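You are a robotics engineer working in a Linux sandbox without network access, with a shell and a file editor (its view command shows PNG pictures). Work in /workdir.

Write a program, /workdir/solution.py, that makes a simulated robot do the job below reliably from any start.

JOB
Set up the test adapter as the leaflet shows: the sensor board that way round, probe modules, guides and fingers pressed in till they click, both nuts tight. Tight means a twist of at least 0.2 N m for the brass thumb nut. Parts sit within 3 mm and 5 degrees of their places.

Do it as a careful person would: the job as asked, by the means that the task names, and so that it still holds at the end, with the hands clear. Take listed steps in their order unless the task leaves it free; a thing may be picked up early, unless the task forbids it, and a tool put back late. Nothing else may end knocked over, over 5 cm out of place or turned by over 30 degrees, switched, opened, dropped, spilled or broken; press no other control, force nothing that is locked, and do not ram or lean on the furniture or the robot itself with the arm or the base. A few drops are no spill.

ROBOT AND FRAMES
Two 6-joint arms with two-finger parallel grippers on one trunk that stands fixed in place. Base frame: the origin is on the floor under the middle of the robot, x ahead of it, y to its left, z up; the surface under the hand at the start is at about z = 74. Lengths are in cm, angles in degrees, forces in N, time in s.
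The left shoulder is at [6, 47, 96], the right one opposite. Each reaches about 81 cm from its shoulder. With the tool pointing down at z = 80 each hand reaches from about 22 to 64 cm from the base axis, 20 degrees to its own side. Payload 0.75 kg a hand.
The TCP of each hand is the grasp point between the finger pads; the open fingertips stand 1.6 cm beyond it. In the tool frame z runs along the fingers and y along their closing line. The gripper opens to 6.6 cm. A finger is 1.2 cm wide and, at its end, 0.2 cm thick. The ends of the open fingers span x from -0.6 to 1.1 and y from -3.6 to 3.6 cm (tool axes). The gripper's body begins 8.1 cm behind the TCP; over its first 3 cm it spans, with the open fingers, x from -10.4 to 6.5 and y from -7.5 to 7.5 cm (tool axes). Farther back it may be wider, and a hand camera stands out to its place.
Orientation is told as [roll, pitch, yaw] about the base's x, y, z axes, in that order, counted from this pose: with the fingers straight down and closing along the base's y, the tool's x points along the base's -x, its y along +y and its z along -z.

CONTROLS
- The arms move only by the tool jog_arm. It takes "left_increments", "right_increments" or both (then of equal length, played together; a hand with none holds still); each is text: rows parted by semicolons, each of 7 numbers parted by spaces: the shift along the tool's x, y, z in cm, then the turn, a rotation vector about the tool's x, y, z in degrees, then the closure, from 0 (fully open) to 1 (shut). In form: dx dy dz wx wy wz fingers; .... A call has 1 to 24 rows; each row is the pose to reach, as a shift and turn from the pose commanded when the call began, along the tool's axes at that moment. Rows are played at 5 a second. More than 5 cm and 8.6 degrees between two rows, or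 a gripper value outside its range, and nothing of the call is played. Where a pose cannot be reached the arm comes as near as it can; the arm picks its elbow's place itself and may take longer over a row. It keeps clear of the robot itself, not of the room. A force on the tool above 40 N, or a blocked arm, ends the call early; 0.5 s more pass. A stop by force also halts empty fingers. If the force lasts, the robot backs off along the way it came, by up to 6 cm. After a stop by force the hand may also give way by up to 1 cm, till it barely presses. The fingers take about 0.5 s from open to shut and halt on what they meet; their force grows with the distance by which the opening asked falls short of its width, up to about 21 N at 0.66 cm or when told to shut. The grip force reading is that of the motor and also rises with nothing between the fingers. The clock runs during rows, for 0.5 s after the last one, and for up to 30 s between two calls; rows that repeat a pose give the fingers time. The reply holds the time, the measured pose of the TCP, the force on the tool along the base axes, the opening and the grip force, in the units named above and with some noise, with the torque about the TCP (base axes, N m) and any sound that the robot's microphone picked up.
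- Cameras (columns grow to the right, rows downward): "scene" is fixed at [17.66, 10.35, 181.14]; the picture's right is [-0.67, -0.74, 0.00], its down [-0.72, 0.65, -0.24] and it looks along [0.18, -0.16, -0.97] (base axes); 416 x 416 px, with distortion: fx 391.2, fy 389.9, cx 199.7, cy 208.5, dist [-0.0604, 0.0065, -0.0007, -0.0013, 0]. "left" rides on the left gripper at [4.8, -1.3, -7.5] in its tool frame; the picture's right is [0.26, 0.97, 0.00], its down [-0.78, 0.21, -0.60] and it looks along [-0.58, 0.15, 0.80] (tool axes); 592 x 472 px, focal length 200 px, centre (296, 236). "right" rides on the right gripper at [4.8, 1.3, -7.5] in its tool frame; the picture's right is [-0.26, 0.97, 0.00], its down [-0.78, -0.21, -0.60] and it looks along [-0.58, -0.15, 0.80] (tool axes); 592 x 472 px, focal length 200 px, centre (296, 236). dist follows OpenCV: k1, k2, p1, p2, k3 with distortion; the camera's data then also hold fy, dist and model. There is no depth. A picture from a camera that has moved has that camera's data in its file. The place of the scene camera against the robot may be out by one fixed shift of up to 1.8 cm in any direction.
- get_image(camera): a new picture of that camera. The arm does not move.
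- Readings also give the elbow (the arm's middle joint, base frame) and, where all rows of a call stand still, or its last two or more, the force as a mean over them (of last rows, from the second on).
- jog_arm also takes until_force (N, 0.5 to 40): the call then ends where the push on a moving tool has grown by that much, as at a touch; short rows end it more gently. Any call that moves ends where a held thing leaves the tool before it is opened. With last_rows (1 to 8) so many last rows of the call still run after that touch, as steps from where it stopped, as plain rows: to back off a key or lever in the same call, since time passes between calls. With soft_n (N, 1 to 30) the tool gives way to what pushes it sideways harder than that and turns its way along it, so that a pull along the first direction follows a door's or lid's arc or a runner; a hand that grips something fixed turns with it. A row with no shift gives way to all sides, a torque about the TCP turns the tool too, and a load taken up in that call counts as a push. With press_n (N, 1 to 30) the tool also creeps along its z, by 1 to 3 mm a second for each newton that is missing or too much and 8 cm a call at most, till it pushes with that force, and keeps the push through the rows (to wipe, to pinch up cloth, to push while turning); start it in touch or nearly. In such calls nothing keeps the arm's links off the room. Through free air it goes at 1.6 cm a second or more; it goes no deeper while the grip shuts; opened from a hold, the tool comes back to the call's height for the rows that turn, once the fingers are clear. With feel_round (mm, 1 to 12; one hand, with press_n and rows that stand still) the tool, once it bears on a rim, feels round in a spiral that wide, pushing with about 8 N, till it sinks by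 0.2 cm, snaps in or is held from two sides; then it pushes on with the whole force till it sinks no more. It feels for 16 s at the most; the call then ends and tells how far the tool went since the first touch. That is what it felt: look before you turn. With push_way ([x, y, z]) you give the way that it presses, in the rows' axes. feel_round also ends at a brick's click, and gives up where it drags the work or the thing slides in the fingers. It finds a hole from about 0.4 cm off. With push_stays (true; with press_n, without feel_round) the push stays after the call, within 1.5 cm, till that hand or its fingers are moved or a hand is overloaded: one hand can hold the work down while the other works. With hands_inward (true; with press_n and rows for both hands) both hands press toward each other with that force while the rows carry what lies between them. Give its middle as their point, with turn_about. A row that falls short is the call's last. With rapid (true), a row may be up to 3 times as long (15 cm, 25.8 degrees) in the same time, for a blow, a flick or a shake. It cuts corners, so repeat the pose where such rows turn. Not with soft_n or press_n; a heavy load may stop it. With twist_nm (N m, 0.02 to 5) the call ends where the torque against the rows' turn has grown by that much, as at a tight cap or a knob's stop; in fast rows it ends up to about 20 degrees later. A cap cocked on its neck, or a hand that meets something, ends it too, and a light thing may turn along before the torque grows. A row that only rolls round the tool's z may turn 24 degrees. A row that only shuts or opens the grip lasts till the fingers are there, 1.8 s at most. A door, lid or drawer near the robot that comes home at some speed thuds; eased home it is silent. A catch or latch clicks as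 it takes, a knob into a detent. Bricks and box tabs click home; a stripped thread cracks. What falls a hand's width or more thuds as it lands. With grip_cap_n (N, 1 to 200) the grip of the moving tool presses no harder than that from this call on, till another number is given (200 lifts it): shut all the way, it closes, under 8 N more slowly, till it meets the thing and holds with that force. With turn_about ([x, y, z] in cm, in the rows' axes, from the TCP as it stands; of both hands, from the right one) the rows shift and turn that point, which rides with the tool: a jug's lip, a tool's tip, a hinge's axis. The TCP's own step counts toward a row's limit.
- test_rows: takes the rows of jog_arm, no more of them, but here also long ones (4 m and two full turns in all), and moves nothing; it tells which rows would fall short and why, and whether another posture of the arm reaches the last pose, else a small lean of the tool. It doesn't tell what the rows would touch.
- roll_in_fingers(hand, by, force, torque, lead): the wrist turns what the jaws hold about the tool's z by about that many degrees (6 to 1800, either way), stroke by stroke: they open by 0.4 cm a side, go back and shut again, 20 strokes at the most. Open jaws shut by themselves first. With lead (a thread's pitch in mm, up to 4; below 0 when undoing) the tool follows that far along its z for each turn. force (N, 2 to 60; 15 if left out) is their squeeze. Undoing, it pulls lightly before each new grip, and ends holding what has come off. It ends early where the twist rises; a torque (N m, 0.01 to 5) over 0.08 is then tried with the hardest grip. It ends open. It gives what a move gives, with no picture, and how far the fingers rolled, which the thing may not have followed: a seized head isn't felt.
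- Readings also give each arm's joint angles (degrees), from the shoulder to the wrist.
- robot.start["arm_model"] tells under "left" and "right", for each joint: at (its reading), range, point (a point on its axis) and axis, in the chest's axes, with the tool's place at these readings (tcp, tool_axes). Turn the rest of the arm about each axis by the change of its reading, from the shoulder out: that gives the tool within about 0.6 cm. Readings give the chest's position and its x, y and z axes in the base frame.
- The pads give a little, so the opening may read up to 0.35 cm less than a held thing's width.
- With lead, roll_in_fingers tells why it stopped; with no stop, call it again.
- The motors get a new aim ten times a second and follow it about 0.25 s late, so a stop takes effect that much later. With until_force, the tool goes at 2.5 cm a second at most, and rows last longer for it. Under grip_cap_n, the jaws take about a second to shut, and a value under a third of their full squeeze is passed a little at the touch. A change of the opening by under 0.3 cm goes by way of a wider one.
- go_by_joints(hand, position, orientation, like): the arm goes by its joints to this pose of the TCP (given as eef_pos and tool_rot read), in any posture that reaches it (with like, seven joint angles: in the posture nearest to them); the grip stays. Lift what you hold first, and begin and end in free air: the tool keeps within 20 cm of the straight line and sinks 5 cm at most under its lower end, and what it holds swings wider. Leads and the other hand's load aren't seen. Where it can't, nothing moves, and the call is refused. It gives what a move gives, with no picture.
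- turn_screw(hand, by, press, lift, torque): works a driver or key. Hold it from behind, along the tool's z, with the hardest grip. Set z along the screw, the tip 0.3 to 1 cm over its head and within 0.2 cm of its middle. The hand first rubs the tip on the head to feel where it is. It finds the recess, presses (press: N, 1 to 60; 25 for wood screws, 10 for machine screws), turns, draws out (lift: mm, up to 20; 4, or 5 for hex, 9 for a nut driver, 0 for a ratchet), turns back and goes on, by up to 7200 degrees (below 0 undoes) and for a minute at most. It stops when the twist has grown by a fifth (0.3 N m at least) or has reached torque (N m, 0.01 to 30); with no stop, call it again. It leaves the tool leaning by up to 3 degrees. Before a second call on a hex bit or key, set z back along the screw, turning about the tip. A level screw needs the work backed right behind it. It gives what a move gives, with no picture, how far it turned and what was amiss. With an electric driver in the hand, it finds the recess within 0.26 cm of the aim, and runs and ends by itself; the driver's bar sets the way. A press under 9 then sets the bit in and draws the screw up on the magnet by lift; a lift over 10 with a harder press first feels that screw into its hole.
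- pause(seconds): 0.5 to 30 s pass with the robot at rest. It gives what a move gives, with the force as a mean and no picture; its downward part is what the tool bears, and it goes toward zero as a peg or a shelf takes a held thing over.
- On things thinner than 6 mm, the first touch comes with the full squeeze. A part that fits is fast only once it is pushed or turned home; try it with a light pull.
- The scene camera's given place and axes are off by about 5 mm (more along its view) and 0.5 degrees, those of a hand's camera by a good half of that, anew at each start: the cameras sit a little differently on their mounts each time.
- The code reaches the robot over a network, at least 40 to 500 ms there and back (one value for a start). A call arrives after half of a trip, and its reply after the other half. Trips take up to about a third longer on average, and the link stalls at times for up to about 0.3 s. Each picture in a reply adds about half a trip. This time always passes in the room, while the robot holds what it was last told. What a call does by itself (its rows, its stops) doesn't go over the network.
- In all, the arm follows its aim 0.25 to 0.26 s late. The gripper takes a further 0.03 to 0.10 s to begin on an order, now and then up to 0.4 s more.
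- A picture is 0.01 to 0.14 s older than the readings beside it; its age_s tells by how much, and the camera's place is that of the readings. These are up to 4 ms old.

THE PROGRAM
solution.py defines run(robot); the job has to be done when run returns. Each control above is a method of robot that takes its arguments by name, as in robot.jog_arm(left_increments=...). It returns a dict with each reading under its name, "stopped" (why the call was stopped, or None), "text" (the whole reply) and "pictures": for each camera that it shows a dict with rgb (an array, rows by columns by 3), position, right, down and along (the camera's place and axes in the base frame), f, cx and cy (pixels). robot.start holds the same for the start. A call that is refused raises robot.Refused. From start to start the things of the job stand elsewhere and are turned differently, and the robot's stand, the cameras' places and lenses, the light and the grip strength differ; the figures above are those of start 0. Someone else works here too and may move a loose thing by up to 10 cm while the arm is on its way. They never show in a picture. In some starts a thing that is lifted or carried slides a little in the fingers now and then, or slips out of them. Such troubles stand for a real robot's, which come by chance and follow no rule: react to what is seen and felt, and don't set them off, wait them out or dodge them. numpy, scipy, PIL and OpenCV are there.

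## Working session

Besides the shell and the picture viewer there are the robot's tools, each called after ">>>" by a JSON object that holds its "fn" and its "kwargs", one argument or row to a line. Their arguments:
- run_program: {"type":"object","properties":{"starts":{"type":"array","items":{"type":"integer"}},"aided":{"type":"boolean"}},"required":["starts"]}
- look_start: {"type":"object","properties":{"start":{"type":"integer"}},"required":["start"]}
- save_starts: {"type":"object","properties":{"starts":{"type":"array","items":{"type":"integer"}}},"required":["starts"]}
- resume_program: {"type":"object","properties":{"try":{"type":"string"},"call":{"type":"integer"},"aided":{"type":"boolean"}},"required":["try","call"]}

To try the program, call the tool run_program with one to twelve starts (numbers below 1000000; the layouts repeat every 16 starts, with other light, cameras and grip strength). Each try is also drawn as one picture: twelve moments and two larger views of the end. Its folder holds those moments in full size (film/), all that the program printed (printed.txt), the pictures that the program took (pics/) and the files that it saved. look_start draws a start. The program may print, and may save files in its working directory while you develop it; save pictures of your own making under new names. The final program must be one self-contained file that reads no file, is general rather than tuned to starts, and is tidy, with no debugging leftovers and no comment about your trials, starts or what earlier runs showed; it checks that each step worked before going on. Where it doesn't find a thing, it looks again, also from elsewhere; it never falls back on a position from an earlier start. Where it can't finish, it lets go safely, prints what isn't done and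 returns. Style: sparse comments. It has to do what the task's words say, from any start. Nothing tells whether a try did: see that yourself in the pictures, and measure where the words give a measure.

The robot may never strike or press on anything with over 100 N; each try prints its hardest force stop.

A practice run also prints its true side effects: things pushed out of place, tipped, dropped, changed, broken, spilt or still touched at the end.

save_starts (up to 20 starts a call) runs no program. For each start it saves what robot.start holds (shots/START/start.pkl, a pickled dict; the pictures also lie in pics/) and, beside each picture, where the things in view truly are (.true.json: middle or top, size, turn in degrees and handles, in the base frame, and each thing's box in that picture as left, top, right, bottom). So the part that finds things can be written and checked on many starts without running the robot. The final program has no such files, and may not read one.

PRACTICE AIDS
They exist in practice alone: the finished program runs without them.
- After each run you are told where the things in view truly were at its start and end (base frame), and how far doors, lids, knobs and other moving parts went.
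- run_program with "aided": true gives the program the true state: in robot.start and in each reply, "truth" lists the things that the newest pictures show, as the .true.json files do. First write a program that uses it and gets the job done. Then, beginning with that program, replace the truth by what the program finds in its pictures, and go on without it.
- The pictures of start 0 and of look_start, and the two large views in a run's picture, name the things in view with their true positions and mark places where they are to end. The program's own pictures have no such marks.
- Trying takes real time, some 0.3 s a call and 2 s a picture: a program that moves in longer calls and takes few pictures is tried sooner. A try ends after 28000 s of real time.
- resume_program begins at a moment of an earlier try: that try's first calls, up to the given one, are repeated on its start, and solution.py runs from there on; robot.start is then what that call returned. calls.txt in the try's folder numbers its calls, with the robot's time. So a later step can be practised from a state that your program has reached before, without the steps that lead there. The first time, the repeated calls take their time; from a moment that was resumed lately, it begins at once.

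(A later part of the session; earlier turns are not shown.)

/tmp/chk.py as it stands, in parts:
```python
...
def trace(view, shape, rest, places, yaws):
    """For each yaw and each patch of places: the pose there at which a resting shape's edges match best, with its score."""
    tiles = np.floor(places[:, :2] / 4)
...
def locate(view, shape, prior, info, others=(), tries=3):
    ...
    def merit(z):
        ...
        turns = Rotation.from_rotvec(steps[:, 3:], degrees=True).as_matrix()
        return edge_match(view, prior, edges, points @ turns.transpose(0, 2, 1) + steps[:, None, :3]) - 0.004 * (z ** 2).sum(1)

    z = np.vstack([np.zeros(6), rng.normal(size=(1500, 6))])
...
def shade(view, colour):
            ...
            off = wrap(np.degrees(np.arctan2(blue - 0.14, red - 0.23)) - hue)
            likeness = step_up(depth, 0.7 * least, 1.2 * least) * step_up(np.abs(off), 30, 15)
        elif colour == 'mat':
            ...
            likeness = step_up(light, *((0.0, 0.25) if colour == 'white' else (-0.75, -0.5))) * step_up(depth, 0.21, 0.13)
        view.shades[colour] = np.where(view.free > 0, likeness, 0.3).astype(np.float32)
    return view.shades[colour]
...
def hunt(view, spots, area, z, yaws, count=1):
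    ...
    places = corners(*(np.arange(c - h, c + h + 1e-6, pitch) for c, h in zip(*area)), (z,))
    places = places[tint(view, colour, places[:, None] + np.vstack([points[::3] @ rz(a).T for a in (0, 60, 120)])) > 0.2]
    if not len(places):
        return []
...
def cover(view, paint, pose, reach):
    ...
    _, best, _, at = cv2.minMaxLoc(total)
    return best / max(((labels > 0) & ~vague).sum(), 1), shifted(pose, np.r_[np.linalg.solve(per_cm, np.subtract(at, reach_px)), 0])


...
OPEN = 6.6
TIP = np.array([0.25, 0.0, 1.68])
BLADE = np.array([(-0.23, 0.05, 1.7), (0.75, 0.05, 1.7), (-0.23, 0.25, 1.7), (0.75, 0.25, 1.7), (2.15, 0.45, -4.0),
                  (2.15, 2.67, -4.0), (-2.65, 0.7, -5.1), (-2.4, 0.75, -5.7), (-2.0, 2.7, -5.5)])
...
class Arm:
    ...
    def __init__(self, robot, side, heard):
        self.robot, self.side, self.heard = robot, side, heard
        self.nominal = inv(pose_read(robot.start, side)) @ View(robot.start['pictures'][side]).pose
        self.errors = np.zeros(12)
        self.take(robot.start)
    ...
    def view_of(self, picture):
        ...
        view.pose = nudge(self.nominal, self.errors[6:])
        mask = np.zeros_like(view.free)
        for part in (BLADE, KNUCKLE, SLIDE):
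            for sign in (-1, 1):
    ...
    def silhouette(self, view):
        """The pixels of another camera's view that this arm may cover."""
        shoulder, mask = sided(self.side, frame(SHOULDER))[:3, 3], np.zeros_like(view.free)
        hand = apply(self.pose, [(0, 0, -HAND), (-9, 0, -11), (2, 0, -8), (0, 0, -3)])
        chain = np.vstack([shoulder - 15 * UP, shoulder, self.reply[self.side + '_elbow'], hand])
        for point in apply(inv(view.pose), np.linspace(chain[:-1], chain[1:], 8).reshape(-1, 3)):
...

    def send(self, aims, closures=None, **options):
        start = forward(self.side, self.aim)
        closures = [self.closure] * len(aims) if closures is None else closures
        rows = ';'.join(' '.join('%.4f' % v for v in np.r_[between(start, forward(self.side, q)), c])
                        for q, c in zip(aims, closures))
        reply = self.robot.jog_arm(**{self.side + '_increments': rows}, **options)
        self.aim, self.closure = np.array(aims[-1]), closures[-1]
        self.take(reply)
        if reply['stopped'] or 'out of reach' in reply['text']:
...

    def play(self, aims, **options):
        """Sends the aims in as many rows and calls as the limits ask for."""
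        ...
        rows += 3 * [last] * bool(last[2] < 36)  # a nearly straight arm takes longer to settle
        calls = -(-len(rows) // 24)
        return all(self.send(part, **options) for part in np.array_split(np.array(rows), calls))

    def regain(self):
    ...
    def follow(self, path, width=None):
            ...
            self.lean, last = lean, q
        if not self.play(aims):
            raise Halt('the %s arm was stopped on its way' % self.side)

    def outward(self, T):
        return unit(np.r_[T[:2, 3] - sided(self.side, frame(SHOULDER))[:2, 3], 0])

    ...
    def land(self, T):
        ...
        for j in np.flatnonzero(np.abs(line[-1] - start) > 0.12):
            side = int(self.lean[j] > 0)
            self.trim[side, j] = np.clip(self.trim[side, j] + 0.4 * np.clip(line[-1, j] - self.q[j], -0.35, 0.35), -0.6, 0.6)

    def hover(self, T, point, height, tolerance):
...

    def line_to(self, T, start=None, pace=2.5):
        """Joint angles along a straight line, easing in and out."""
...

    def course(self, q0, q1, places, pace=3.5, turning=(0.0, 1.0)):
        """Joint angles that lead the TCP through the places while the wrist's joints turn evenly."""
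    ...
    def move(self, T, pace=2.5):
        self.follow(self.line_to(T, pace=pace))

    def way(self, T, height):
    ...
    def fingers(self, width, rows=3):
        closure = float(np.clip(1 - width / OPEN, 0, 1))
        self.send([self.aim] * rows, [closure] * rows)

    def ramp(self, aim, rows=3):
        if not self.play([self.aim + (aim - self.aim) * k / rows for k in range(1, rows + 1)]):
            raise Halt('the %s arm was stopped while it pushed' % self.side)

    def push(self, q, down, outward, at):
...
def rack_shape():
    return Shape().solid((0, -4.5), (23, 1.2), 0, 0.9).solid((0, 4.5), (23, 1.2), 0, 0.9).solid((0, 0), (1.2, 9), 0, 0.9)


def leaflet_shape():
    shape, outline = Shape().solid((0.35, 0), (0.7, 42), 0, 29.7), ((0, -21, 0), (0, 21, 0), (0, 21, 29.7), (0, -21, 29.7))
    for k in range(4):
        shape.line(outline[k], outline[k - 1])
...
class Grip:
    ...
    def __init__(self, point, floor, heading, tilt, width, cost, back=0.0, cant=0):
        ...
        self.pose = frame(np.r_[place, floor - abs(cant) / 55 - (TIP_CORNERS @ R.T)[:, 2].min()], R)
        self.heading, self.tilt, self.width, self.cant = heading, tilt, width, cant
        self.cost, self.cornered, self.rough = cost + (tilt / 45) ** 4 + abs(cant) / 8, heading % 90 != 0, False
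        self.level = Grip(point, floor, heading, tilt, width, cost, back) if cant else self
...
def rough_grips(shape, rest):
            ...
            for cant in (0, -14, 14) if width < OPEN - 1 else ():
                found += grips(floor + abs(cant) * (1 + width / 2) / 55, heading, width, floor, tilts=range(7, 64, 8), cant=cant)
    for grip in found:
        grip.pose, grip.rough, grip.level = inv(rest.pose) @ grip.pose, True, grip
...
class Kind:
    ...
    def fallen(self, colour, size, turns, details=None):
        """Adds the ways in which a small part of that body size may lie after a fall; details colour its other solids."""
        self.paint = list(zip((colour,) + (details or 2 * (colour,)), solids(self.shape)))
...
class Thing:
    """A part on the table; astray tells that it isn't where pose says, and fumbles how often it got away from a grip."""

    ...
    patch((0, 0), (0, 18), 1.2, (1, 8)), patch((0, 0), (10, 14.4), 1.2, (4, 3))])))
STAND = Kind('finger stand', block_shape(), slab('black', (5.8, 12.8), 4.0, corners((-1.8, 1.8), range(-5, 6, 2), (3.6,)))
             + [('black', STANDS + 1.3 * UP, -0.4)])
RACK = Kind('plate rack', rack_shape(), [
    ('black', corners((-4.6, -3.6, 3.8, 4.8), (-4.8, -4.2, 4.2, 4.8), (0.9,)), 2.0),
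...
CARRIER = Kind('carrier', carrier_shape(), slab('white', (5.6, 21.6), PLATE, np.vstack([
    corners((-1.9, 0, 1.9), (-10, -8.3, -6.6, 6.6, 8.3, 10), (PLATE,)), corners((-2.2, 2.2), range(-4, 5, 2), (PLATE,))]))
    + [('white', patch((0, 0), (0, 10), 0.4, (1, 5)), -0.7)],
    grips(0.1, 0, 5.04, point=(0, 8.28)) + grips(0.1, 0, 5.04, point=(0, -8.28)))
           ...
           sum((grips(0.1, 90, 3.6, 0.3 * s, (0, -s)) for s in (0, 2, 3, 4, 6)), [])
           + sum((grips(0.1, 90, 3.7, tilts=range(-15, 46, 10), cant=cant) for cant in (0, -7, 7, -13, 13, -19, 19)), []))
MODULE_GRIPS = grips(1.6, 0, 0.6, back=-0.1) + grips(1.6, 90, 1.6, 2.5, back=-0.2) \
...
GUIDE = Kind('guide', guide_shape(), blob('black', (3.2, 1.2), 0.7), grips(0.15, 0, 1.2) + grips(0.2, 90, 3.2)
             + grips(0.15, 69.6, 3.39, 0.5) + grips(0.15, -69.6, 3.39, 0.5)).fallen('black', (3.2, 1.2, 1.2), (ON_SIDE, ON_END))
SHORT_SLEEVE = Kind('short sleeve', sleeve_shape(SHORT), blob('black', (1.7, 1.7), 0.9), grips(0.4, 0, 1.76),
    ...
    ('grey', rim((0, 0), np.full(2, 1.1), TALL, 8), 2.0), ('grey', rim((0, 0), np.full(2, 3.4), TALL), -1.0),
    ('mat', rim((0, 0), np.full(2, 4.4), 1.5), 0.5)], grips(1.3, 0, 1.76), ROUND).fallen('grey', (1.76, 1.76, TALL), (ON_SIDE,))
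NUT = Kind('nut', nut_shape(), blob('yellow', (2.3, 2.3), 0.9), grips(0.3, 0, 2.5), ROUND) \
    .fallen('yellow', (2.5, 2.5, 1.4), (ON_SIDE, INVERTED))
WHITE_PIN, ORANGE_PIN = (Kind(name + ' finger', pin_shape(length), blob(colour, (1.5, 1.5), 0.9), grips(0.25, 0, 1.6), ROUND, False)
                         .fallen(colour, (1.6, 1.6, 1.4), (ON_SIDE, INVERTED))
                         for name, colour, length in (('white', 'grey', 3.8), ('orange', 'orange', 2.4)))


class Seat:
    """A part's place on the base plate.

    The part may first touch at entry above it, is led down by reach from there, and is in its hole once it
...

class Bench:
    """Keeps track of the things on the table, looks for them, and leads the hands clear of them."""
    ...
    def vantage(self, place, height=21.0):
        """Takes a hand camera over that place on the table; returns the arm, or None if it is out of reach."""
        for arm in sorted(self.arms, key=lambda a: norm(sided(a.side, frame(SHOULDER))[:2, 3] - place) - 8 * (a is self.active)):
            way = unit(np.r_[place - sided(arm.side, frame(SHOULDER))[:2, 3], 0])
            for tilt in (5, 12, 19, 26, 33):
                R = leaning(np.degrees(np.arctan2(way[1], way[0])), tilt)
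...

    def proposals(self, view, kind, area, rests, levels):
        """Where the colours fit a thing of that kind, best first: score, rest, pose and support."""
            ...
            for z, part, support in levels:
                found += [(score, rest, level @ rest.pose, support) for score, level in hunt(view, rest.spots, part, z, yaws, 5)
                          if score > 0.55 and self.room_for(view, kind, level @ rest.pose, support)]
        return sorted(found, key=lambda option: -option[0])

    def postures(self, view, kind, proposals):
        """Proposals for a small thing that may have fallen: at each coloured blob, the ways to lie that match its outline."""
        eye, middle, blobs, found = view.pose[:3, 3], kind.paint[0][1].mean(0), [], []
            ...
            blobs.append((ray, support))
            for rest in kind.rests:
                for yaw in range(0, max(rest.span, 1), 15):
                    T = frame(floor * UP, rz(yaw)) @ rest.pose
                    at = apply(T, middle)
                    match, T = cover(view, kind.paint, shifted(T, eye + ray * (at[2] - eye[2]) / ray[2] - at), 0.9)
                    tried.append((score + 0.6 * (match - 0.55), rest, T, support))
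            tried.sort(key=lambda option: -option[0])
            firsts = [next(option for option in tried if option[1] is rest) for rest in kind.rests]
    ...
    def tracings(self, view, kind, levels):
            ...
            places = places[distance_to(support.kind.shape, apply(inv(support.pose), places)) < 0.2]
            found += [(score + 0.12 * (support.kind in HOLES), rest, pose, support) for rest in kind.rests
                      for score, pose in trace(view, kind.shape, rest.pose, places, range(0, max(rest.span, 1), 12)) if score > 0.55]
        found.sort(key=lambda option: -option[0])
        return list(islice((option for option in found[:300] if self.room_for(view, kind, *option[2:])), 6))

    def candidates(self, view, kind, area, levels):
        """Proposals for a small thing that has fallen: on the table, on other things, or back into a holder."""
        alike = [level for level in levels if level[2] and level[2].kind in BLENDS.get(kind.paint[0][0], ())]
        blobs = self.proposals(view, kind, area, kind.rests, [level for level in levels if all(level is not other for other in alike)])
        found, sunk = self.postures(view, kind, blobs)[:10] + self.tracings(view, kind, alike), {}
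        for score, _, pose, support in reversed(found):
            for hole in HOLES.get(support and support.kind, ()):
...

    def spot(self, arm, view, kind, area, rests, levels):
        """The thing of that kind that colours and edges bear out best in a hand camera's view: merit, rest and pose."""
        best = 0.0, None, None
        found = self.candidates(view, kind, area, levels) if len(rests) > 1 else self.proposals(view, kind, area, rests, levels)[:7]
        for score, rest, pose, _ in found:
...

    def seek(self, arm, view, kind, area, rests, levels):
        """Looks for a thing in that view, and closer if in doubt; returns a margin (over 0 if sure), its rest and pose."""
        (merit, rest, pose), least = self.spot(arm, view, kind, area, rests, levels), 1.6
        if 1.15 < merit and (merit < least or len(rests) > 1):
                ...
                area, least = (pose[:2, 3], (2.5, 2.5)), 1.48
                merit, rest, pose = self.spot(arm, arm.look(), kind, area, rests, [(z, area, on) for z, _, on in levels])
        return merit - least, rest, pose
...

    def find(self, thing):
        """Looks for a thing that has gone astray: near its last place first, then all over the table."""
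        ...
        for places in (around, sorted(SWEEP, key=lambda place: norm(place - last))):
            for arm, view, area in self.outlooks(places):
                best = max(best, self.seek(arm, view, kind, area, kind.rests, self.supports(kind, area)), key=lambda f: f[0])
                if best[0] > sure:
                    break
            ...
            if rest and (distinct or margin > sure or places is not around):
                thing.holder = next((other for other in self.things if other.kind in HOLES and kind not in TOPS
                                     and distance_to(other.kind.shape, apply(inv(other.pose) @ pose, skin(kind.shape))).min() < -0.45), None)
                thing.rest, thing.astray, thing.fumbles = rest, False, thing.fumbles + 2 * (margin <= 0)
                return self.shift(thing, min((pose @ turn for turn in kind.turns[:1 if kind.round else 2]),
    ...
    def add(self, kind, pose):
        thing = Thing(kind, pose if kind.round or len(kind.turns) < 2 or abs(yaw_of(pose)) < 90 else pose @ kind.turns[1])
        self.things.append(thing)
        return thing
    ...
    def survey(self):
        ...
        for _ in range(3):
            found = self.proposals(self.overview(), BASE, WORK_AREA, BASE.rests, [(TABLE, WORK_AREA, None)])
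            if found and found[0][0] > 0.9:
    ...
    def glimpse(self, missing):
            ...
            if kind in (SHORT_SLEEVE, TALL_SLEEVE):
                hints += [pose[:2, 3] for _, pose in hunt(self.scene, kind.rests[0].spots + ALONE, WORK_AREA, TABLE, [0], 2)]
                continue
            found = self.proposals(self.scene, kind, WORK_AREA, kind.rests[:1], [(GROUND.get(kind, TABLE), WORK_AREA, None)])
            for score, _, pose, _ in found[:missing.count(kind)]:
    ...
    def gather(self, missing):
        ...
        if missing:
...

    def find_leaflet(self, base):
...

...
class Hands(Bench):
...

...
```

```bash
cd /workdir && cp -r src src_059 && cat > e24.py <<'E'
from ed import *
sub('b_vision','''"""For each yaw and each patch of places: the pose there at which a resting shape's edges match best, with its score."""''',
 '''"""For each yaw and each patch of places: the best match of a resting shape's edges, and its pose."""''')
sub('b_vision','''        return edge_match(view, prior, edges, points @ turns.transpose(0, 2, 1) + steps[:, None, :3]) - 0.004 * (z ** 2).sum(1)
''','''        moved = points @ turns.transpose(0, 2, 1) + steps[:, None, :3]
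        return edge_match(view, prior, edges, moved) - 0.004 * (z ** 2).sum(1)
''')
cut('b_wcolour',"            likeness = step_up(depth, 0.7 * least","        view.shades[colour] = ",'''            match = step_up(depth, 0.7 * least, 1.2 * least) * step_up(np.abs(off), 30, 15)
        elif colour == 'mat':
            match = step_up(np.hypot(red, blue), 0.17, 0.1) * step_up(light, -0.9, -0.65)
        elif colour == 'black':
            match = step_up(light, -0.3, -0.6) * step_up(depth, 0.3, 0.18)
        elif colour == 'white':
            match = step_up(light, 0.0, 0.25) * step_up(depth, 0.21, 0.13)
        else:
            match = step_up(light, -0.75, -0.5) * step_up(depth, 0.21, 0.13)
''')
sub('b_wcolour','np.where(view.free > 0, likeness, 0.3)','np.where(view.free > 0, match, 0.3)')
sub('b_wcolour','''    places = places[tint(view, colour, places[:, None] + np.vstack([points[::3] @ rz(a).T for a in (0, 60, 120)])) > 0.2]
''','''    star = np.vstack([points[::3] @ rz(angle).T for angle in (0, 60, 120)])
    places = places[tint(view, colour, places[:, None] + star) > 0.2]
''')
sub('b_wcolour','''    return best / max(((labels > 0) & ~vague).sum(), 1), shifted(pose, np.r_[np.linalg.solve(per_cm, np.subtract(at, reach_px)), 0])
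''','''    step = np.linalg.solve(per_cm, np.subtract(at, reach_px))
    return best / max(((labels > 0) & ~vague).sum(), 1), shifted(pose, np.r_[step, 0])
''')
sub('c_arm','TIP = np.array([0.25, 0.0, 1.68])\n','')
sub('c_arm','''            side = int(self.lean[j] > 0)
            self.trim[side, j] = np.clip(self.trim[side, j] + 0.4 * np.clip(line[-1, j] - self.q[j], -0.35, 0.35), -0.6, 0.6)
''','''            side, lack = int(self.lean[j] > 0), np.clip(line[-1, j] - self.q[j], -0.35, 0.35)
            self.trim[side, j] = np.clip(self.trim[side, j] + 0.4 * lack, -0.6, 0.6)
''')
cut('c_arm','    def line_to(self','    def course(','''    def straight(self, step, pace):
        """Joint angles along a straight line, easing out."""
        A, q, path = self.pose, self.q, []
        n = int(max(norm(step[:3]) / pace, norm(step[3:]) / 4) * 1.4) + 2
        for t in np.sin(np.arange(1, n + 1) / n * np.pi / 2):
            q = self.joints(frame(A[:3, 3] + t * step[:3], rot(t * step[3:]) @ A[:3, :3]), q)
            q[2] = max(q[2], LIMITS[2, 0] - 2)
            path.append(q)
        return path

''')
sub('c_arm','''        self.follow(self.line_to(T, pace=pace))
''','''        step = gap(self.pose, T)
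        if norm(step[3:]) > 12:
            self.follow(self.course(self.q, self.joints(T, self.q), [self.pose[:3, 3], T[:3, 3]], pace))
        else:
            self.follow(self.straight(step, pace))
''')
sub('c_arm','''        if not self.play(aims):
            raise Halt('the %s arm was stopped on its way' % self.side)
''','''        self.play(aims)
''')
sub('c_arm','''        if not self.play([self.aim + (aim - self.aim) * k / rows for k in range(1, rows + 1)]):
            raise Halt('the %s arm was stopped while it pushed' % self.side)
''','''        self.play([self.aim + (aim - self.aim) * k / rows for k in range(1, rows + 1)])
''')
sub('c_arm','''        calls = -(-len(rows) // 24)
        return all(self.send(part, **options) for part in np.array_split(np.array(rows), calls))
''','''        for part in np.array_split(np.array(rows), -(-len(rows) // 24)):
            if not self.send(part):
                raise Halt(str(self.reply['stopped'] or 'the %s hand fell short' % self.side).split(';')[0])
''')
sub('c_arm','def play(self, aims, **options)','def play(self, aims)')
sub('c_arm','def send(self, aims, closures=None, **options):\n        start = forward(self.side, self.aim)\n        closures = [self.closure] * len(aims) if closures is None else closures\n',
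 'def send(self, aims):\n        """Plays joint aims in one call; returns whether it ran to its end."""\n        start = forward(self.side, self.aim)\n')
sub('c_arm','''np.r_[between(start, forward(self.side, q)), c])
                        for q, c in zip(aims, closures))
        reply = self.robot.jog_arm(**{self.side + '_increments': rows}, **options)
        self.aim, self.closure = np.array(aims[-1]), closures[-1]
''','''np.r_[between(start, forward(self.side, q)), self.closure])
                        for q in aims)
        reply = self.robot.jog_arm(**{self.side + '_increments': rows})
        self.aim = np.array(aims[-1])
''')
sub('c_arm','''        closure = float(np.clip(1 - width / OPEN, 0, 1))
        self.send([self.aim] * rows, [closure] * rows)
''','''        self.closure = float(np.clip(1 - width / OPEN, 0, 1))
        self.send([self.aim] * rows)
''')
sub('d_parts','''    return Shape().solid((0, -4.5), (23, 1.2), 0, 0.9).solid((0, 4.5), (23, 1.2), 0, 0.9).solid((0, 0), (1.2, 9), 0, 0.9)
''','''    shape = Shape().solid((0, 0), (1.2, 9), 0, 0.9)
    return shape.solid((0, -4.5), (23, 1.2), 0, 0.9).solid((0, 4.5), (23, 1.2), 0, 0.9)
''')
sub('d_parts','''    shape, outline = Shape().solid((0.35, 0), (0.7, 42), 0, 29.7), ((0, -21, 0), (0, 21, 0), (0, 21, 29.7), (0, -21, 29.7))
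''','''    shape = Shape().solid((0.35, 0), (0.7, 42), 0, 29.7)
    outline = (0, -21, 0), (0, 21, 0), (0, 21, 29.7), (0, -21, 29.7)
''')
sub('e_plan','''                found += grips(floor + abs(cant) * (1 + width / 2) / 55, heading, width, floor, tilts=range(7, 64, 8), cant=cant)
''','''                raised = floor + abs(cant) * (1 + width / 2) / 55
                found += grips(raised, heading, width, floor, tilts=range(7, 64, 8), cant=cant)
''')
sub('e_plan','''self.heading, self.tilt, self.width, self.cant = heading, tilt, width, cant
''','''self.tilt, self.width, self.cant = tilt, width, cant
        dbg(setattr(self, 'heading', heading))
''')
sub('e_plan','"""Adds the ways in which a small part of that body size may lie after a fall; details colour its other solids."""','"""Adds the ways to lie after a fall, for a body of that size; details colour the other solids."""')
sub('e_plan','''"""A part on the table; astray tells that it isn't where pose says, and fumbles how often it got away from a grip."""''','''"""A part; astray tells that it isn't where pose says, and fumbles how often it got away from a grip."""''')
sub('e_plan','''STAND = Kind('finger stand', block_shape(), slab('black', (5.8, 12.8), 4.0, corners((-1.8, 1.8), range(-5, 6, 2), (3.6,)))
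''','''STAND = Kind('finger stand', block_shape(),
             slab('black', (5.8, 12.8), 4.0, corners((-1.8, 1.8), range(-5, 6, 2), (3.6,)))
''')
sub('e_plan','''(PLATE,)), corners((-2.2, 2.2), range(-4, 5, 2)''','''(PLATE,)),
    corners((-2.2, 2.2), range(-4, 5, 2)''')
sub('e_plan','''cant=cant) for cant in (0, -7, 7, -13, 13, -19, 19)), []))''','''cant=cant)
                  for cant in (0, -7, 7, -13, 13, -19, 19)), []))''')
sub('e_plan','''grips(0.15, -69.6, 3.39, 0.5)).fallen(''','''grips(0.15, -69.6, 3.39, 0.5)) \\
    .fallen(''')
sub('e_plan','''grips(1.3, 0, 1.76), ROUND).fallen(''','''grips(1.3, 0, 1.76), ROUND) \\
    .fallen(''')
cut('e_plan','WHITE_PIN, ORANGE_PIN = (','\n\nclass Seat','''WHITE_PIN, ORANGE_PIN = (
    Kind(name + ' finger', pin_shape(length), blob(colour, (1.5, 1.5), 0.9), grips(0.25, 0, 1.6), ROUND, False)
    .fallen(colour, (1.6, 1.6, 1.4), (ON_SIDE, INVERTED))
    for name, colour, length in (('white', 'grey', 3.8), ('orange', 'orange', 2.4)))
''')
sub('f_bench','''        for arm in sorted(self.arms, key=lambda a: norm(sided(a.side, frame(SHOULDER))[:2, 3] - place) - 8 * (a is self.active)):
            way = unit(np.r_[place - sided(arm.side, frame(SHOULDER))[:2, 3], 0])
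''','''        for arm in sorted(self.arms, key=lambda a: norm(a.shoulder[:2] - place) - 8 * (a is self.active)):
            way = unit(np.r_[place - arm.shoulder[:2], 0])
''')
sub('c_arm','''        self.robot, self.side, self.heard = robot, side, heard
''','''        self.robot, self.side, self.heard = robot, side, heard
        self.shoulder = sided(side, frame(SHOULDER))[:3, 3]
''')
sub('c_arm','''        shoulder, mask = sided(self.side, frame(SHOULDER))[:3, 3], np.zeros_like(view.free)
''','''        mask = np.zeros_like(view.free)
''')
sub('c_arm','np.vstack([shoulder - 15 * UP, shoulder, ','np.vstack([self.shoulder - 15 * UP, self.shoulder, ')
sub('c_arm','T[:2, 3] - sided(self.side, frame(SHOULDER))[:2, 3], 0]','T[:2, 3] - self.shoulder[:2], 0]')
sub('f_bench','def proposals(self, view, kind, area, rests, levels):','def proposals(self, view, kind, rests, levels):')
sub('f_bench','''                found += [(score, rest, level @ rest.pose, support) for score, level in hunt(view, rest.spots, part, z, yaws, 5)
''','''                found += [(score, rest, level @ rest.pose, support)
                          for score, level in hunt(view, rest.spots, part, z, yaws, 5)
''')
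sub('f_bench','"""Proposals for a small thing that may have fallen: at each coloured blob, the ways to lie that match its outline."""','"""For each coloured blob among the proposals, the ways to lie that match its outline."""')
sub('f_bench','''            found += [(score + 0.12 * (support.kind in HOLES), rest, pose, support) for rest in kind.rests
                      for score, pose in trace(view, kind.shape, rest.pose, places, range(0, max(rest.span, 1), 12)) if score > 0.55]
''','''            for rest in kind.rests:
                traced = trace(view, kind.shape, rest.pose, places, range(0, max(rest.span, 1), 12))
                found += [(score + 0.12 * (support.kind in HOLES), rest, T, support) for score, T in traced if score > 0.55]
'''.replace('''T, support) for score, T in traced if''','''T, support)
                          for score, T in traced if'''))
sub('f_bench','def candidates(self, view, kind, area, levels):','def candidates(self, view, kind, levels):')
sub('f_bench','''        alike = [level for level in levels if level[2] and level[2].kind in BLENDS.get(kind.paint[0][0], ())]
        blobs = self.proposals(view, kind, area, kind.rests, [level for level in levels if all(level is not other for other in alike)])
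        found, sunk = self.postures(view, kind, blobs)[:10] + self.tracings(view, kind, alike), {}
''','''        plain, alike, sunk = [], [], {}
        for z, part, support in levels:
            (alike if support and support.kind in BLENDS.get(kind.paint[0][0], ()) else plain).append((z, part, support))
        found = self.postures(view, kind, self.proposals(view, kind, kind.rests, plain))[:10]
        found += self.tracings(view, kind, alike)
'''.replace('''            (alike if support and support.kind in BLENDS.get(kind.paint[0][0], ()) else plain).append((z, part, support))
''','''            blends = support and support.kind in BLENDS.get(kind.paint[0][0], ())
            (alike if blends else plain).append((z, part, support))
'''))
sub('f_bench','def spot(self, arm, view, kind, area, rests, levels):','def spot(self, arm, view, kind, rests, levels):')
sub('f_bench','self.candidates(view, kind, area, levels) if len(rests) > 1 else self.proposals(view, kind, area, rests, levels)[:7]','self.candidates(view, kind, levels) if len(rests) > 1 else self.proposals(view, kind, rests, levels)[:7]')
sub('f_bench','def seek(self, arm, view, kind, area, rests, levels):','def seek(self, arm, view, kind, rests, levels):')
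sub('f_bench','"""Looks for a thing in that view, and closer if in doubt; returns a margin (over 0 if sure), its rest and pose."""','"""Looks for a thing in that view, and closer if in doubt; returns a margin (over 0 if sure), rest and pose."""')
sub('f_bench','self.spot(arm, view, kind, area, rests, levels), 1.6','self.spot(arm, view, kind, rests, levels), 1.6')
sub('f_bench','self.spot(arm, arm.look(), kind, area, rests, [','self.spot(arm, arm.look(), kind, rests, [')
sub('f_bench','''                best = max(best, self.seek(arm, view, kind, area, kind.rests, self.supports(kind, area)), key=lambda f: f[0])
''','''                found = self.seek(arm, view, kind, kind.rests, self.supports(kind, area))
                best = found if found[0] > best[0] else best
''')
cut('f_bench','''                thing.holder = next((other''','''                thing.rest, thing.astray, thing.fumbles''','''                thing.holder = None if kind in TOPS else self.holder_of(kind, pose)
''')
sub('f_bench','''    def find(self, thing):''','''    def holder_of(self, kind, pose):
        """The holder in which a part at that pose sticks, if any."""
        for holder in self.things:
            points = apply(inv(holder.pose) @ pose, skin(kind.shape))
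            if holder.kind in HOLES and distance_to(holder.kind.shape, points).min() < -0.45:
                return holder
        return None

    def find(self, thing):''')
sub('f_bench','''        thing = Thing(kind, pose if kind.round or len(kind.turns) < 2 or abs(yaw_of(pose)) < 90 else pose @ kind.turns[1])
''','''        thing = Thing(kind, pose @ kind.turns[1] if len(kind.turns) == 2 and abs(yaw_of(pose)) >= 90 else pose)
''')
sub('f_bench','BASE, WORK_AREA, BASE.rests,','BASE, BASE.rests,')
sub('f_bench','''                hints += [pose[:2, 3] for _, pose in hunt(self.scene, kind.rests[0].spots + ALONE, WORK_AREA, TABLE, [0], 2)]
''','''                found = hunt(self.scene, kind.rests[0].spots + ALONE, WORK_AREA, TABLE, [0], 2)
                hints += [pose[:2, 3] for _, pose in found]
''')
sub('f_bench','self.proposals(self.scene, kind, WORK_AREA, kind.rests[:1], [(GROUND.get(kind, TABLE), WORK_AREA, None)])','self.proposals(self.scene, *as_laid_out(kind, WORK_AREA))')
sub('f_bench','''class Bench:''','''def as_laid_out(kind, area):
    """The kind, rests and levels of a search for a thing that nobody has dropped."""
    return kind, kind.rests[:1], [(GROUND.get(kind, TABLE), area, None)]


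class Bench:''')
sub('f_bench','self.proposals(self.overview(), BASE, BASE.rests, [(TABLE, WORK_AREA, None)])','self.proposals(self.overview(), *as_laid_out(BASE, WORK_AREA))')
cut('f_bench','        for arm, view, area in self.outlooks(\n','        if missing:\n','''        unknown = (place for place in places
                   if missing and min(norm(thing.pose[:2, 3] - place) for thing in self.things) > 1.5)
        for arm, view, area in self.outlooks(unknown):
            kinds = list(dict.fromkeys(missing))
            while kinds:
                merits = {kind: self.spot(arm, view, *as_laid_out(kind, area))[0] for kind in kinds}
                best = max(merits, key=merits.get)
                margin, _, pose = self.seek(arm, view, *as_laid_out(best, area))
                if margin > 0:
                    self.stock(view, self.add(best, pose))
                    missing.remove(best)
                kinds = [kind for kind in kinds
                         if merits[kind] > 1.15 and kind in missing and (margin > 0 or kind is not best)]
''')
sub('f_bench','''            fit = locate(self.scene, LEAFLET.shape, level @ frame((1, 0, 0)) @ lean, carried(spread(0.6, 1.5, 0.05, 0.1, 2, 2), lean))
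''','''            fit = locate(self.scene, LEAFLET.shape, level @ frame((1, 0, 0)) @ lean,
                         carried(spread(0.6, 1.5, 0.05, 0.1, 2, 2), lean))
''')
sub('g_hands','''        found = {(arm, grip): stance(arm, thing.kind.turns[:1 if grip.rough else None], pose, grip, room, spare, rise, pivot=pivot)
''','''        found = {(arm, grip): stance(arm, thing.kind.turns[:1 if grip.rough else None], pose, grip, room, spare, rise,
                                     pivot=pivot)
''')
sub('g_hands','''                if apply(level, outline)[:, 0].min() > 23 and tint(self.scene, 'mat', apply(level, outline)[None])[0] > 0.9 \\
''','''                ground = apply(level, outline)
                if ground[:, 0].min() > 23 and tint(self.scene, 'mat', ground[None])[0] > 0.9 \\
''')
sub('g_hands','''                    if more + grip.cost < bound:
                        cost, T = stance(arm, thing.kind.turns, pose, grip.level, room, 1.2, 4, bound - more - grip.cost)
''','''                    left = bound - more - grip.cost
                    if left > 0:
                        cost, T = stance(arm, thing.kind.turns, pose, grip.level, room, 1.2, 4, left)
''')
sub('g_hands','"""Measures how the thing sits between the pads, where it can slide and pivot; returns how well that was seen."""','"""Measures how the thing has slid and pivoted between the pads; returns how well that was seen."""')
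sub('h_job','''            if strain(arm, T) > 4 + strain(arm, goal @ hold.grip.pose) or hold.turned > (8 if hold.grip.cornered else 30):
''','''            awkward = strain(arm, T) > 4 + strain(arm, goal @ hold.grip.pose)
            if awkward or hold.turned > (8 if hold.grip.cornered else 30):
''')
sub('h_job','''            if self.clicked() or min(felt, (seat.entry - seen[2]) / 0.7) > enough and norm(seen[:2]) < 0.45 and lean < 7:
''','''            sunk = min(felt, (seat.entry - seen[2]) / 0.7) > enough
            if self.clicked() or sunk and norm(seen[:2]) < 0.45 and lean < 7:
''')
sub('h_job','"""Pushes down, and to and fro, ever harder till it clicks or the hand has sunk that far; then eases off to keep."""','"""Pushes down, and to and fro, ever harder till it clicks or has sunk that far; then eases off to keep."""')
sub('h_job','''spread(0.1, 0.1, up, tip, tip, turn), self.placed()) for T, up in tries]''','''spread(0.1, 0.1, up, tip, tip, turn), self.placed())
                for T, up in tries]''')
sub('h_job','''        options = sorted(options, key=lambda option: option[0])[:40]
        cost, arm, T = min(((cost + tightness(*np.subtract(room.clearance(arm.side, shifted(T, -0.4 * UP), 0.0), 0.15)), arm, T)
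                            for cost, arm, T in options), key=lambda option: option[0])
''','''        options = [(cost + tightness(*np.subtract(room.clearance(arm.side, shifted(T, -0.4 * UP), 0.0), 0.15)), arm, T)
                   for cost, arm, T in sorted(options, key=lambda option: option[0])[:40]]
        cost, arm, T = min(options, key=lambda option: option[0])
''')
sub('h_job','"""Presses guides or fingers home again if fewer clicks hold than should; one that has come out is fitted anew."""','"""Presses guides or fingers home again if too few clicks hold; one that has come out is fitted anew."""')
E
python3 e24.py && python3 build.py /tmp/chk.py && python3 lint.py /tmp/chk.py && awk 'length>120{print FILENAME":"FNR": "$0}' /tmp/chk.py; grep -n "line_to\|\.play(\|\.send(\|straight(" src/*.py; cat src/a_geom.py | sed -n 14,200p
```

```text
2344 lines
long lines 0
src/c_arm.py:141:            if not self.send(part):
src/c_arm.py:177:        self.play(aims)
src/c_arm.py:226:    def straight(self, step, pace):
src/c_arm.py:259:            self.follow(self.straight(step, pace))
src/c_arm.py:271:        self.send([self.aim] * rows)
src/c_arm.py:274:        self.play([self.aim + (aim - self.aim) * k / rows for k in range(1, rows + 1)])


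# ---------------------------------------------------------------- geometry

def rot(vector):
    return cv2.Rodrigues(np.radians(np.asarray(vector, float)))[0]


def unrot(matrix):
    return Rotation.from_matrix(matrix).as_rotvec(degrees=True)


def rx(angle):
    return rot([angle, 0, 0])


def ry(angle):
    return rot([0, angle, 0])


def rz(angle):
    return rot([0, 0, angle])


def frame(place=(0, 0, 0), turn=None):
    T = np.eye(4)
    T[:3, 3] = place
    if turn is not None:
        T[:3, :3] = turn
    return T


def inv(T):
    return frame(-T[:3, :3].T @ T[:3, 3], T[:3, :3].T)


def apply(T, points):
    return np.asarray(points, float) @ T[:3, :3].T + T[:3, 3]


def shifted(T, by):
    return frame(by) @ T


def nudge(T, step):
    """T shifted and turned along its own axes."""
    return T @ frame(step[:3], rot(step[3:]))


def between(A, B):
    """The step with which nudge(A, step) is B."""
    D = inv(A) @ B
    return np.r_[D[:3, 3], unrot(D[:3, :3])]


def norm(v):
    return float(np.linalg.norm(v))


def unit(v):
    return np.asarray(v, float) / max(norm(v), 1e-9)


def corners(xs, ys, zs):
    return np.array([(x, y, z) for x in xs for y in ys for z in zs], float)


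def wrap(angle, period=360.0):
    return (angle + period / 2) % period - period / 2


def yaw_of(T):
    return float(np.degrees(np.arctan2(T[1, 0] - T[0, 1], T[0, 0] + T[1, 1])))


def lean_of(T):
    return float(np.degrees(np.arccos(np.clip(T[2, 2], -1, 1))))


def leaning(heading, tilt, spin=0.0):
    """Tool axes: fingers tilted from straight down toward the heading, then spun."""
    return rz(heading) @ ry(-tilt) @ rz(spin) @ DOWN


# -------------------------------------------------------------- kinematics

SHOULDER = np.array([6.0, -47.0, 96.0])
UPPER, FORE, HAND = np.array([5.955, 0.0, 30.0]), 30.0, 19.98
MIRROR = np.diag([1.0, -1.0, 1.0, 1.0])
FLANGE = ry(-90) @ DOWN


def sided(side, T):
    return MIRROR @ T @ MIRROR if side == 'left' else T


def forward(side, q):
    upper = rz(q[0]) @ ry(q[1])
    fore = upper @ ry(q[2] - 90)
    R = fore @ rx(q[3]) @ ry(q[4]) @ rx(q[5]) @ FLANGE
    return sided(side, frame(SHOULDER + upper @ UPPER + fore[:, 0] * FORE + R[:, 2] * HAND, R))


def jacobian(side, q):
    """The tool's shift (cm) and turn (degrees) along the base's axes, per degree of each joint."""
    T = forward(side, q)
    moved = [forward(side, q + 0.01 * e) for e in np.eye(6)]
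    return np.array([np.r_[M[:3, 3] - T[:3, 3], unrot(M[:3, :3] @ T[:3, :3].T)] for M in moved]).T / 0.01


def wrist_of(side, T):
    T = sided(side, T)
    return T[:3, 3] - HAND * T[:3, 2] - SHOULDER


def arm_joints(w):
    """Waist, shoulder and elbow for a place of the wrist, told from the shoulder."""
    a, d = norm(UPPER), norm(w)
    crank = np.degrees(np.arctan2(UPPER[0], UPPER[2]))
    bend = np.degrees(np.arccos(np.clip((d * d - a * a - FORE ** 2) / (2 * a * FORE), -1, 1)))
    rise = np.degrees(np.arcsin(w[2] / d) + np.arccos(np.clip((d * d + a * a - FORE ** 2) / (2 * a * d), -1, 1)))
    return np.array([np.degrees(np.arctan2(w[1], w[0])), 90 - crank - rise, bend + crank])


def joints_for(side, T, near=None):
    """Joint angles for a pose: the wrist nearest to near, or else with the least forearm roll."""
    q = arm_joints(wrist_of(side, T))
    E = (rz(q[0]) @ ry(q[1] + q[2] - 90)).T @ sided(side, T)[:3, :3] @ FLANGE.T
    w = np.degrees([np.arctan2(E[1, 0], -E[2, 0]), np.arccos(np.clip(E[0, 0], -1, 1)), np.arctan2(E[0, 1], E[0, 2])])
    other = wrap(w * [1, -1, 1] + [180, 0, 180])
    if near is None:
        return np.r_[q, w if abs(w[0]) < 115 else other]
    return np.r_[q, min((w, other), key=lambda v: norm(v - near[3:]))]
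```

```bash
cd /workdir && cat >> harness.py <<'E'
TIP=np.array([0.25,0,1.68])
def dropping_lift(ps,seed):
    """dev: lets parts fall out of the fingers while they are first lifted"""
    rng=np.random.default_rng(seed); pick=Hands.pick; seen=set()
    def patched(self,hold,lift):
        arm=hold.arm; name=hold.thing.kind.name
        if id(hold.thing) not in seen and rng.random()<next(p for k,p in ps.items() if k in name):
            def move(T,pace=2.5):
                del arm.move
                h=rng.uniform(0.15,1.1); h=min(h,1)*lift
                arm.move(shifted(arm.pose,h*UP),pace); say('DROP',name,'at',hold.place[:3,3],'lift %.1f'%h)
                arm.fingers(arm.width+.6,4); arm.move(T,pace); arm.fingers(0,4); raise Halt('dropped on purpose')
            arm.move=move
        seen.add(id(hold.thing))
        try: return pick(self,hold,lift)
        finally: arm.__dict__.pop('move',None)
    Hands.pick=patched
E
cat > exp.py <<'E'
ATTEMPTS=6
def run(robot):
    dropping_lift({'module':.25,'guide':.6,'finger':.6,'carrier':.5,'board':.5,'bar':.5,'':.25},int(abs(robot.start['left_eef_pos'][0]*1000+robot.start['right_eef_pos'][1]*77)))
    drive(robot,go_on=True)
E
sed -i 's/job.spot(arm,v,th.kind,area,/job.spot(arm,v,th.kind,/' t70.py; python3 t70.py 054_start71:419:2 054_start54:514:1
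```

```text
Traceback (most recent call last):
  File "/workdir/t70.py", line 1, in <module>
    exec(open('/workdir/spotlib.py').read())
    ~~~~^^^^^^^^^^^^^^^^^^^^^^^^^^^^^^^^^^^^
  File "<string>", line 1, in <module>
  File "<string>", line 1, in <module>
  File "<string>", line 2, in <module>
  File "/workdir/src/e_plan.py", line 229, in <module>
    grips(0.1, 0, 5.04, point=(0, 8.28)) + grips(0.1, 0, 5.04, point=(0, -8.28)))
    ~~~~~^^^^^^^^^^^^^^^^^^^^^^^^^^^^^^^
  File "/workdir/src/e_plan.py", line 97, in grips
    return [Grip(np.array(point), floor, heading, tilt, width, cost, back, cant) for tilt in tilts]
            ~~~~^^^^^^^^^^^^^^^^^^^^^^^^^^^^^^^^^^^^^^^^^^^^^^^^^^^^^^^^^^^^^^^^
  File "/workdir/src/e_plan.py", line 90, in __init__
    dbg(setattr(self, 'heading', heading))
    ^^^
NameError: name 'dbg' is not defined
```

```bash
cd /workdir && sed -i '1a def dbg(*a): pass' harness.py && head -5 dev.py && python3 t70.py 054_start71:419:2 054_start54:514:1
```

```text
exec(open('/workdir/harness.py').read())
import replay
say=print
def snap(*a,**k): pass
def draw(view,items,s=2,box=None,gam=1,others=()):
== 054_start71 s9  TRUE [44.4, -31.8, 76.3] y-120 t0 [58.4, -11.1, 79.3] y90 t0
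 #75 old 1.28 d8.4 | new 1.70 r0 d0.6 [ 43.81 -31.56  76.24] 2.6s
 #76 old 1.26 d8.5 | new 1.30 r0 d0.7 [ 43.76 -31.5   76.24] 3.2s
== 054_start54 s11  TRUE [48.4, 6.7, 75.5] y-58 t0 [56.8, -13.1, 80.3] y-122 t0
 #87 old 1.75 d4.5 | new 1.64 r0 d0.3 [ 56.7  -12.82  80.29] 2.3s
```

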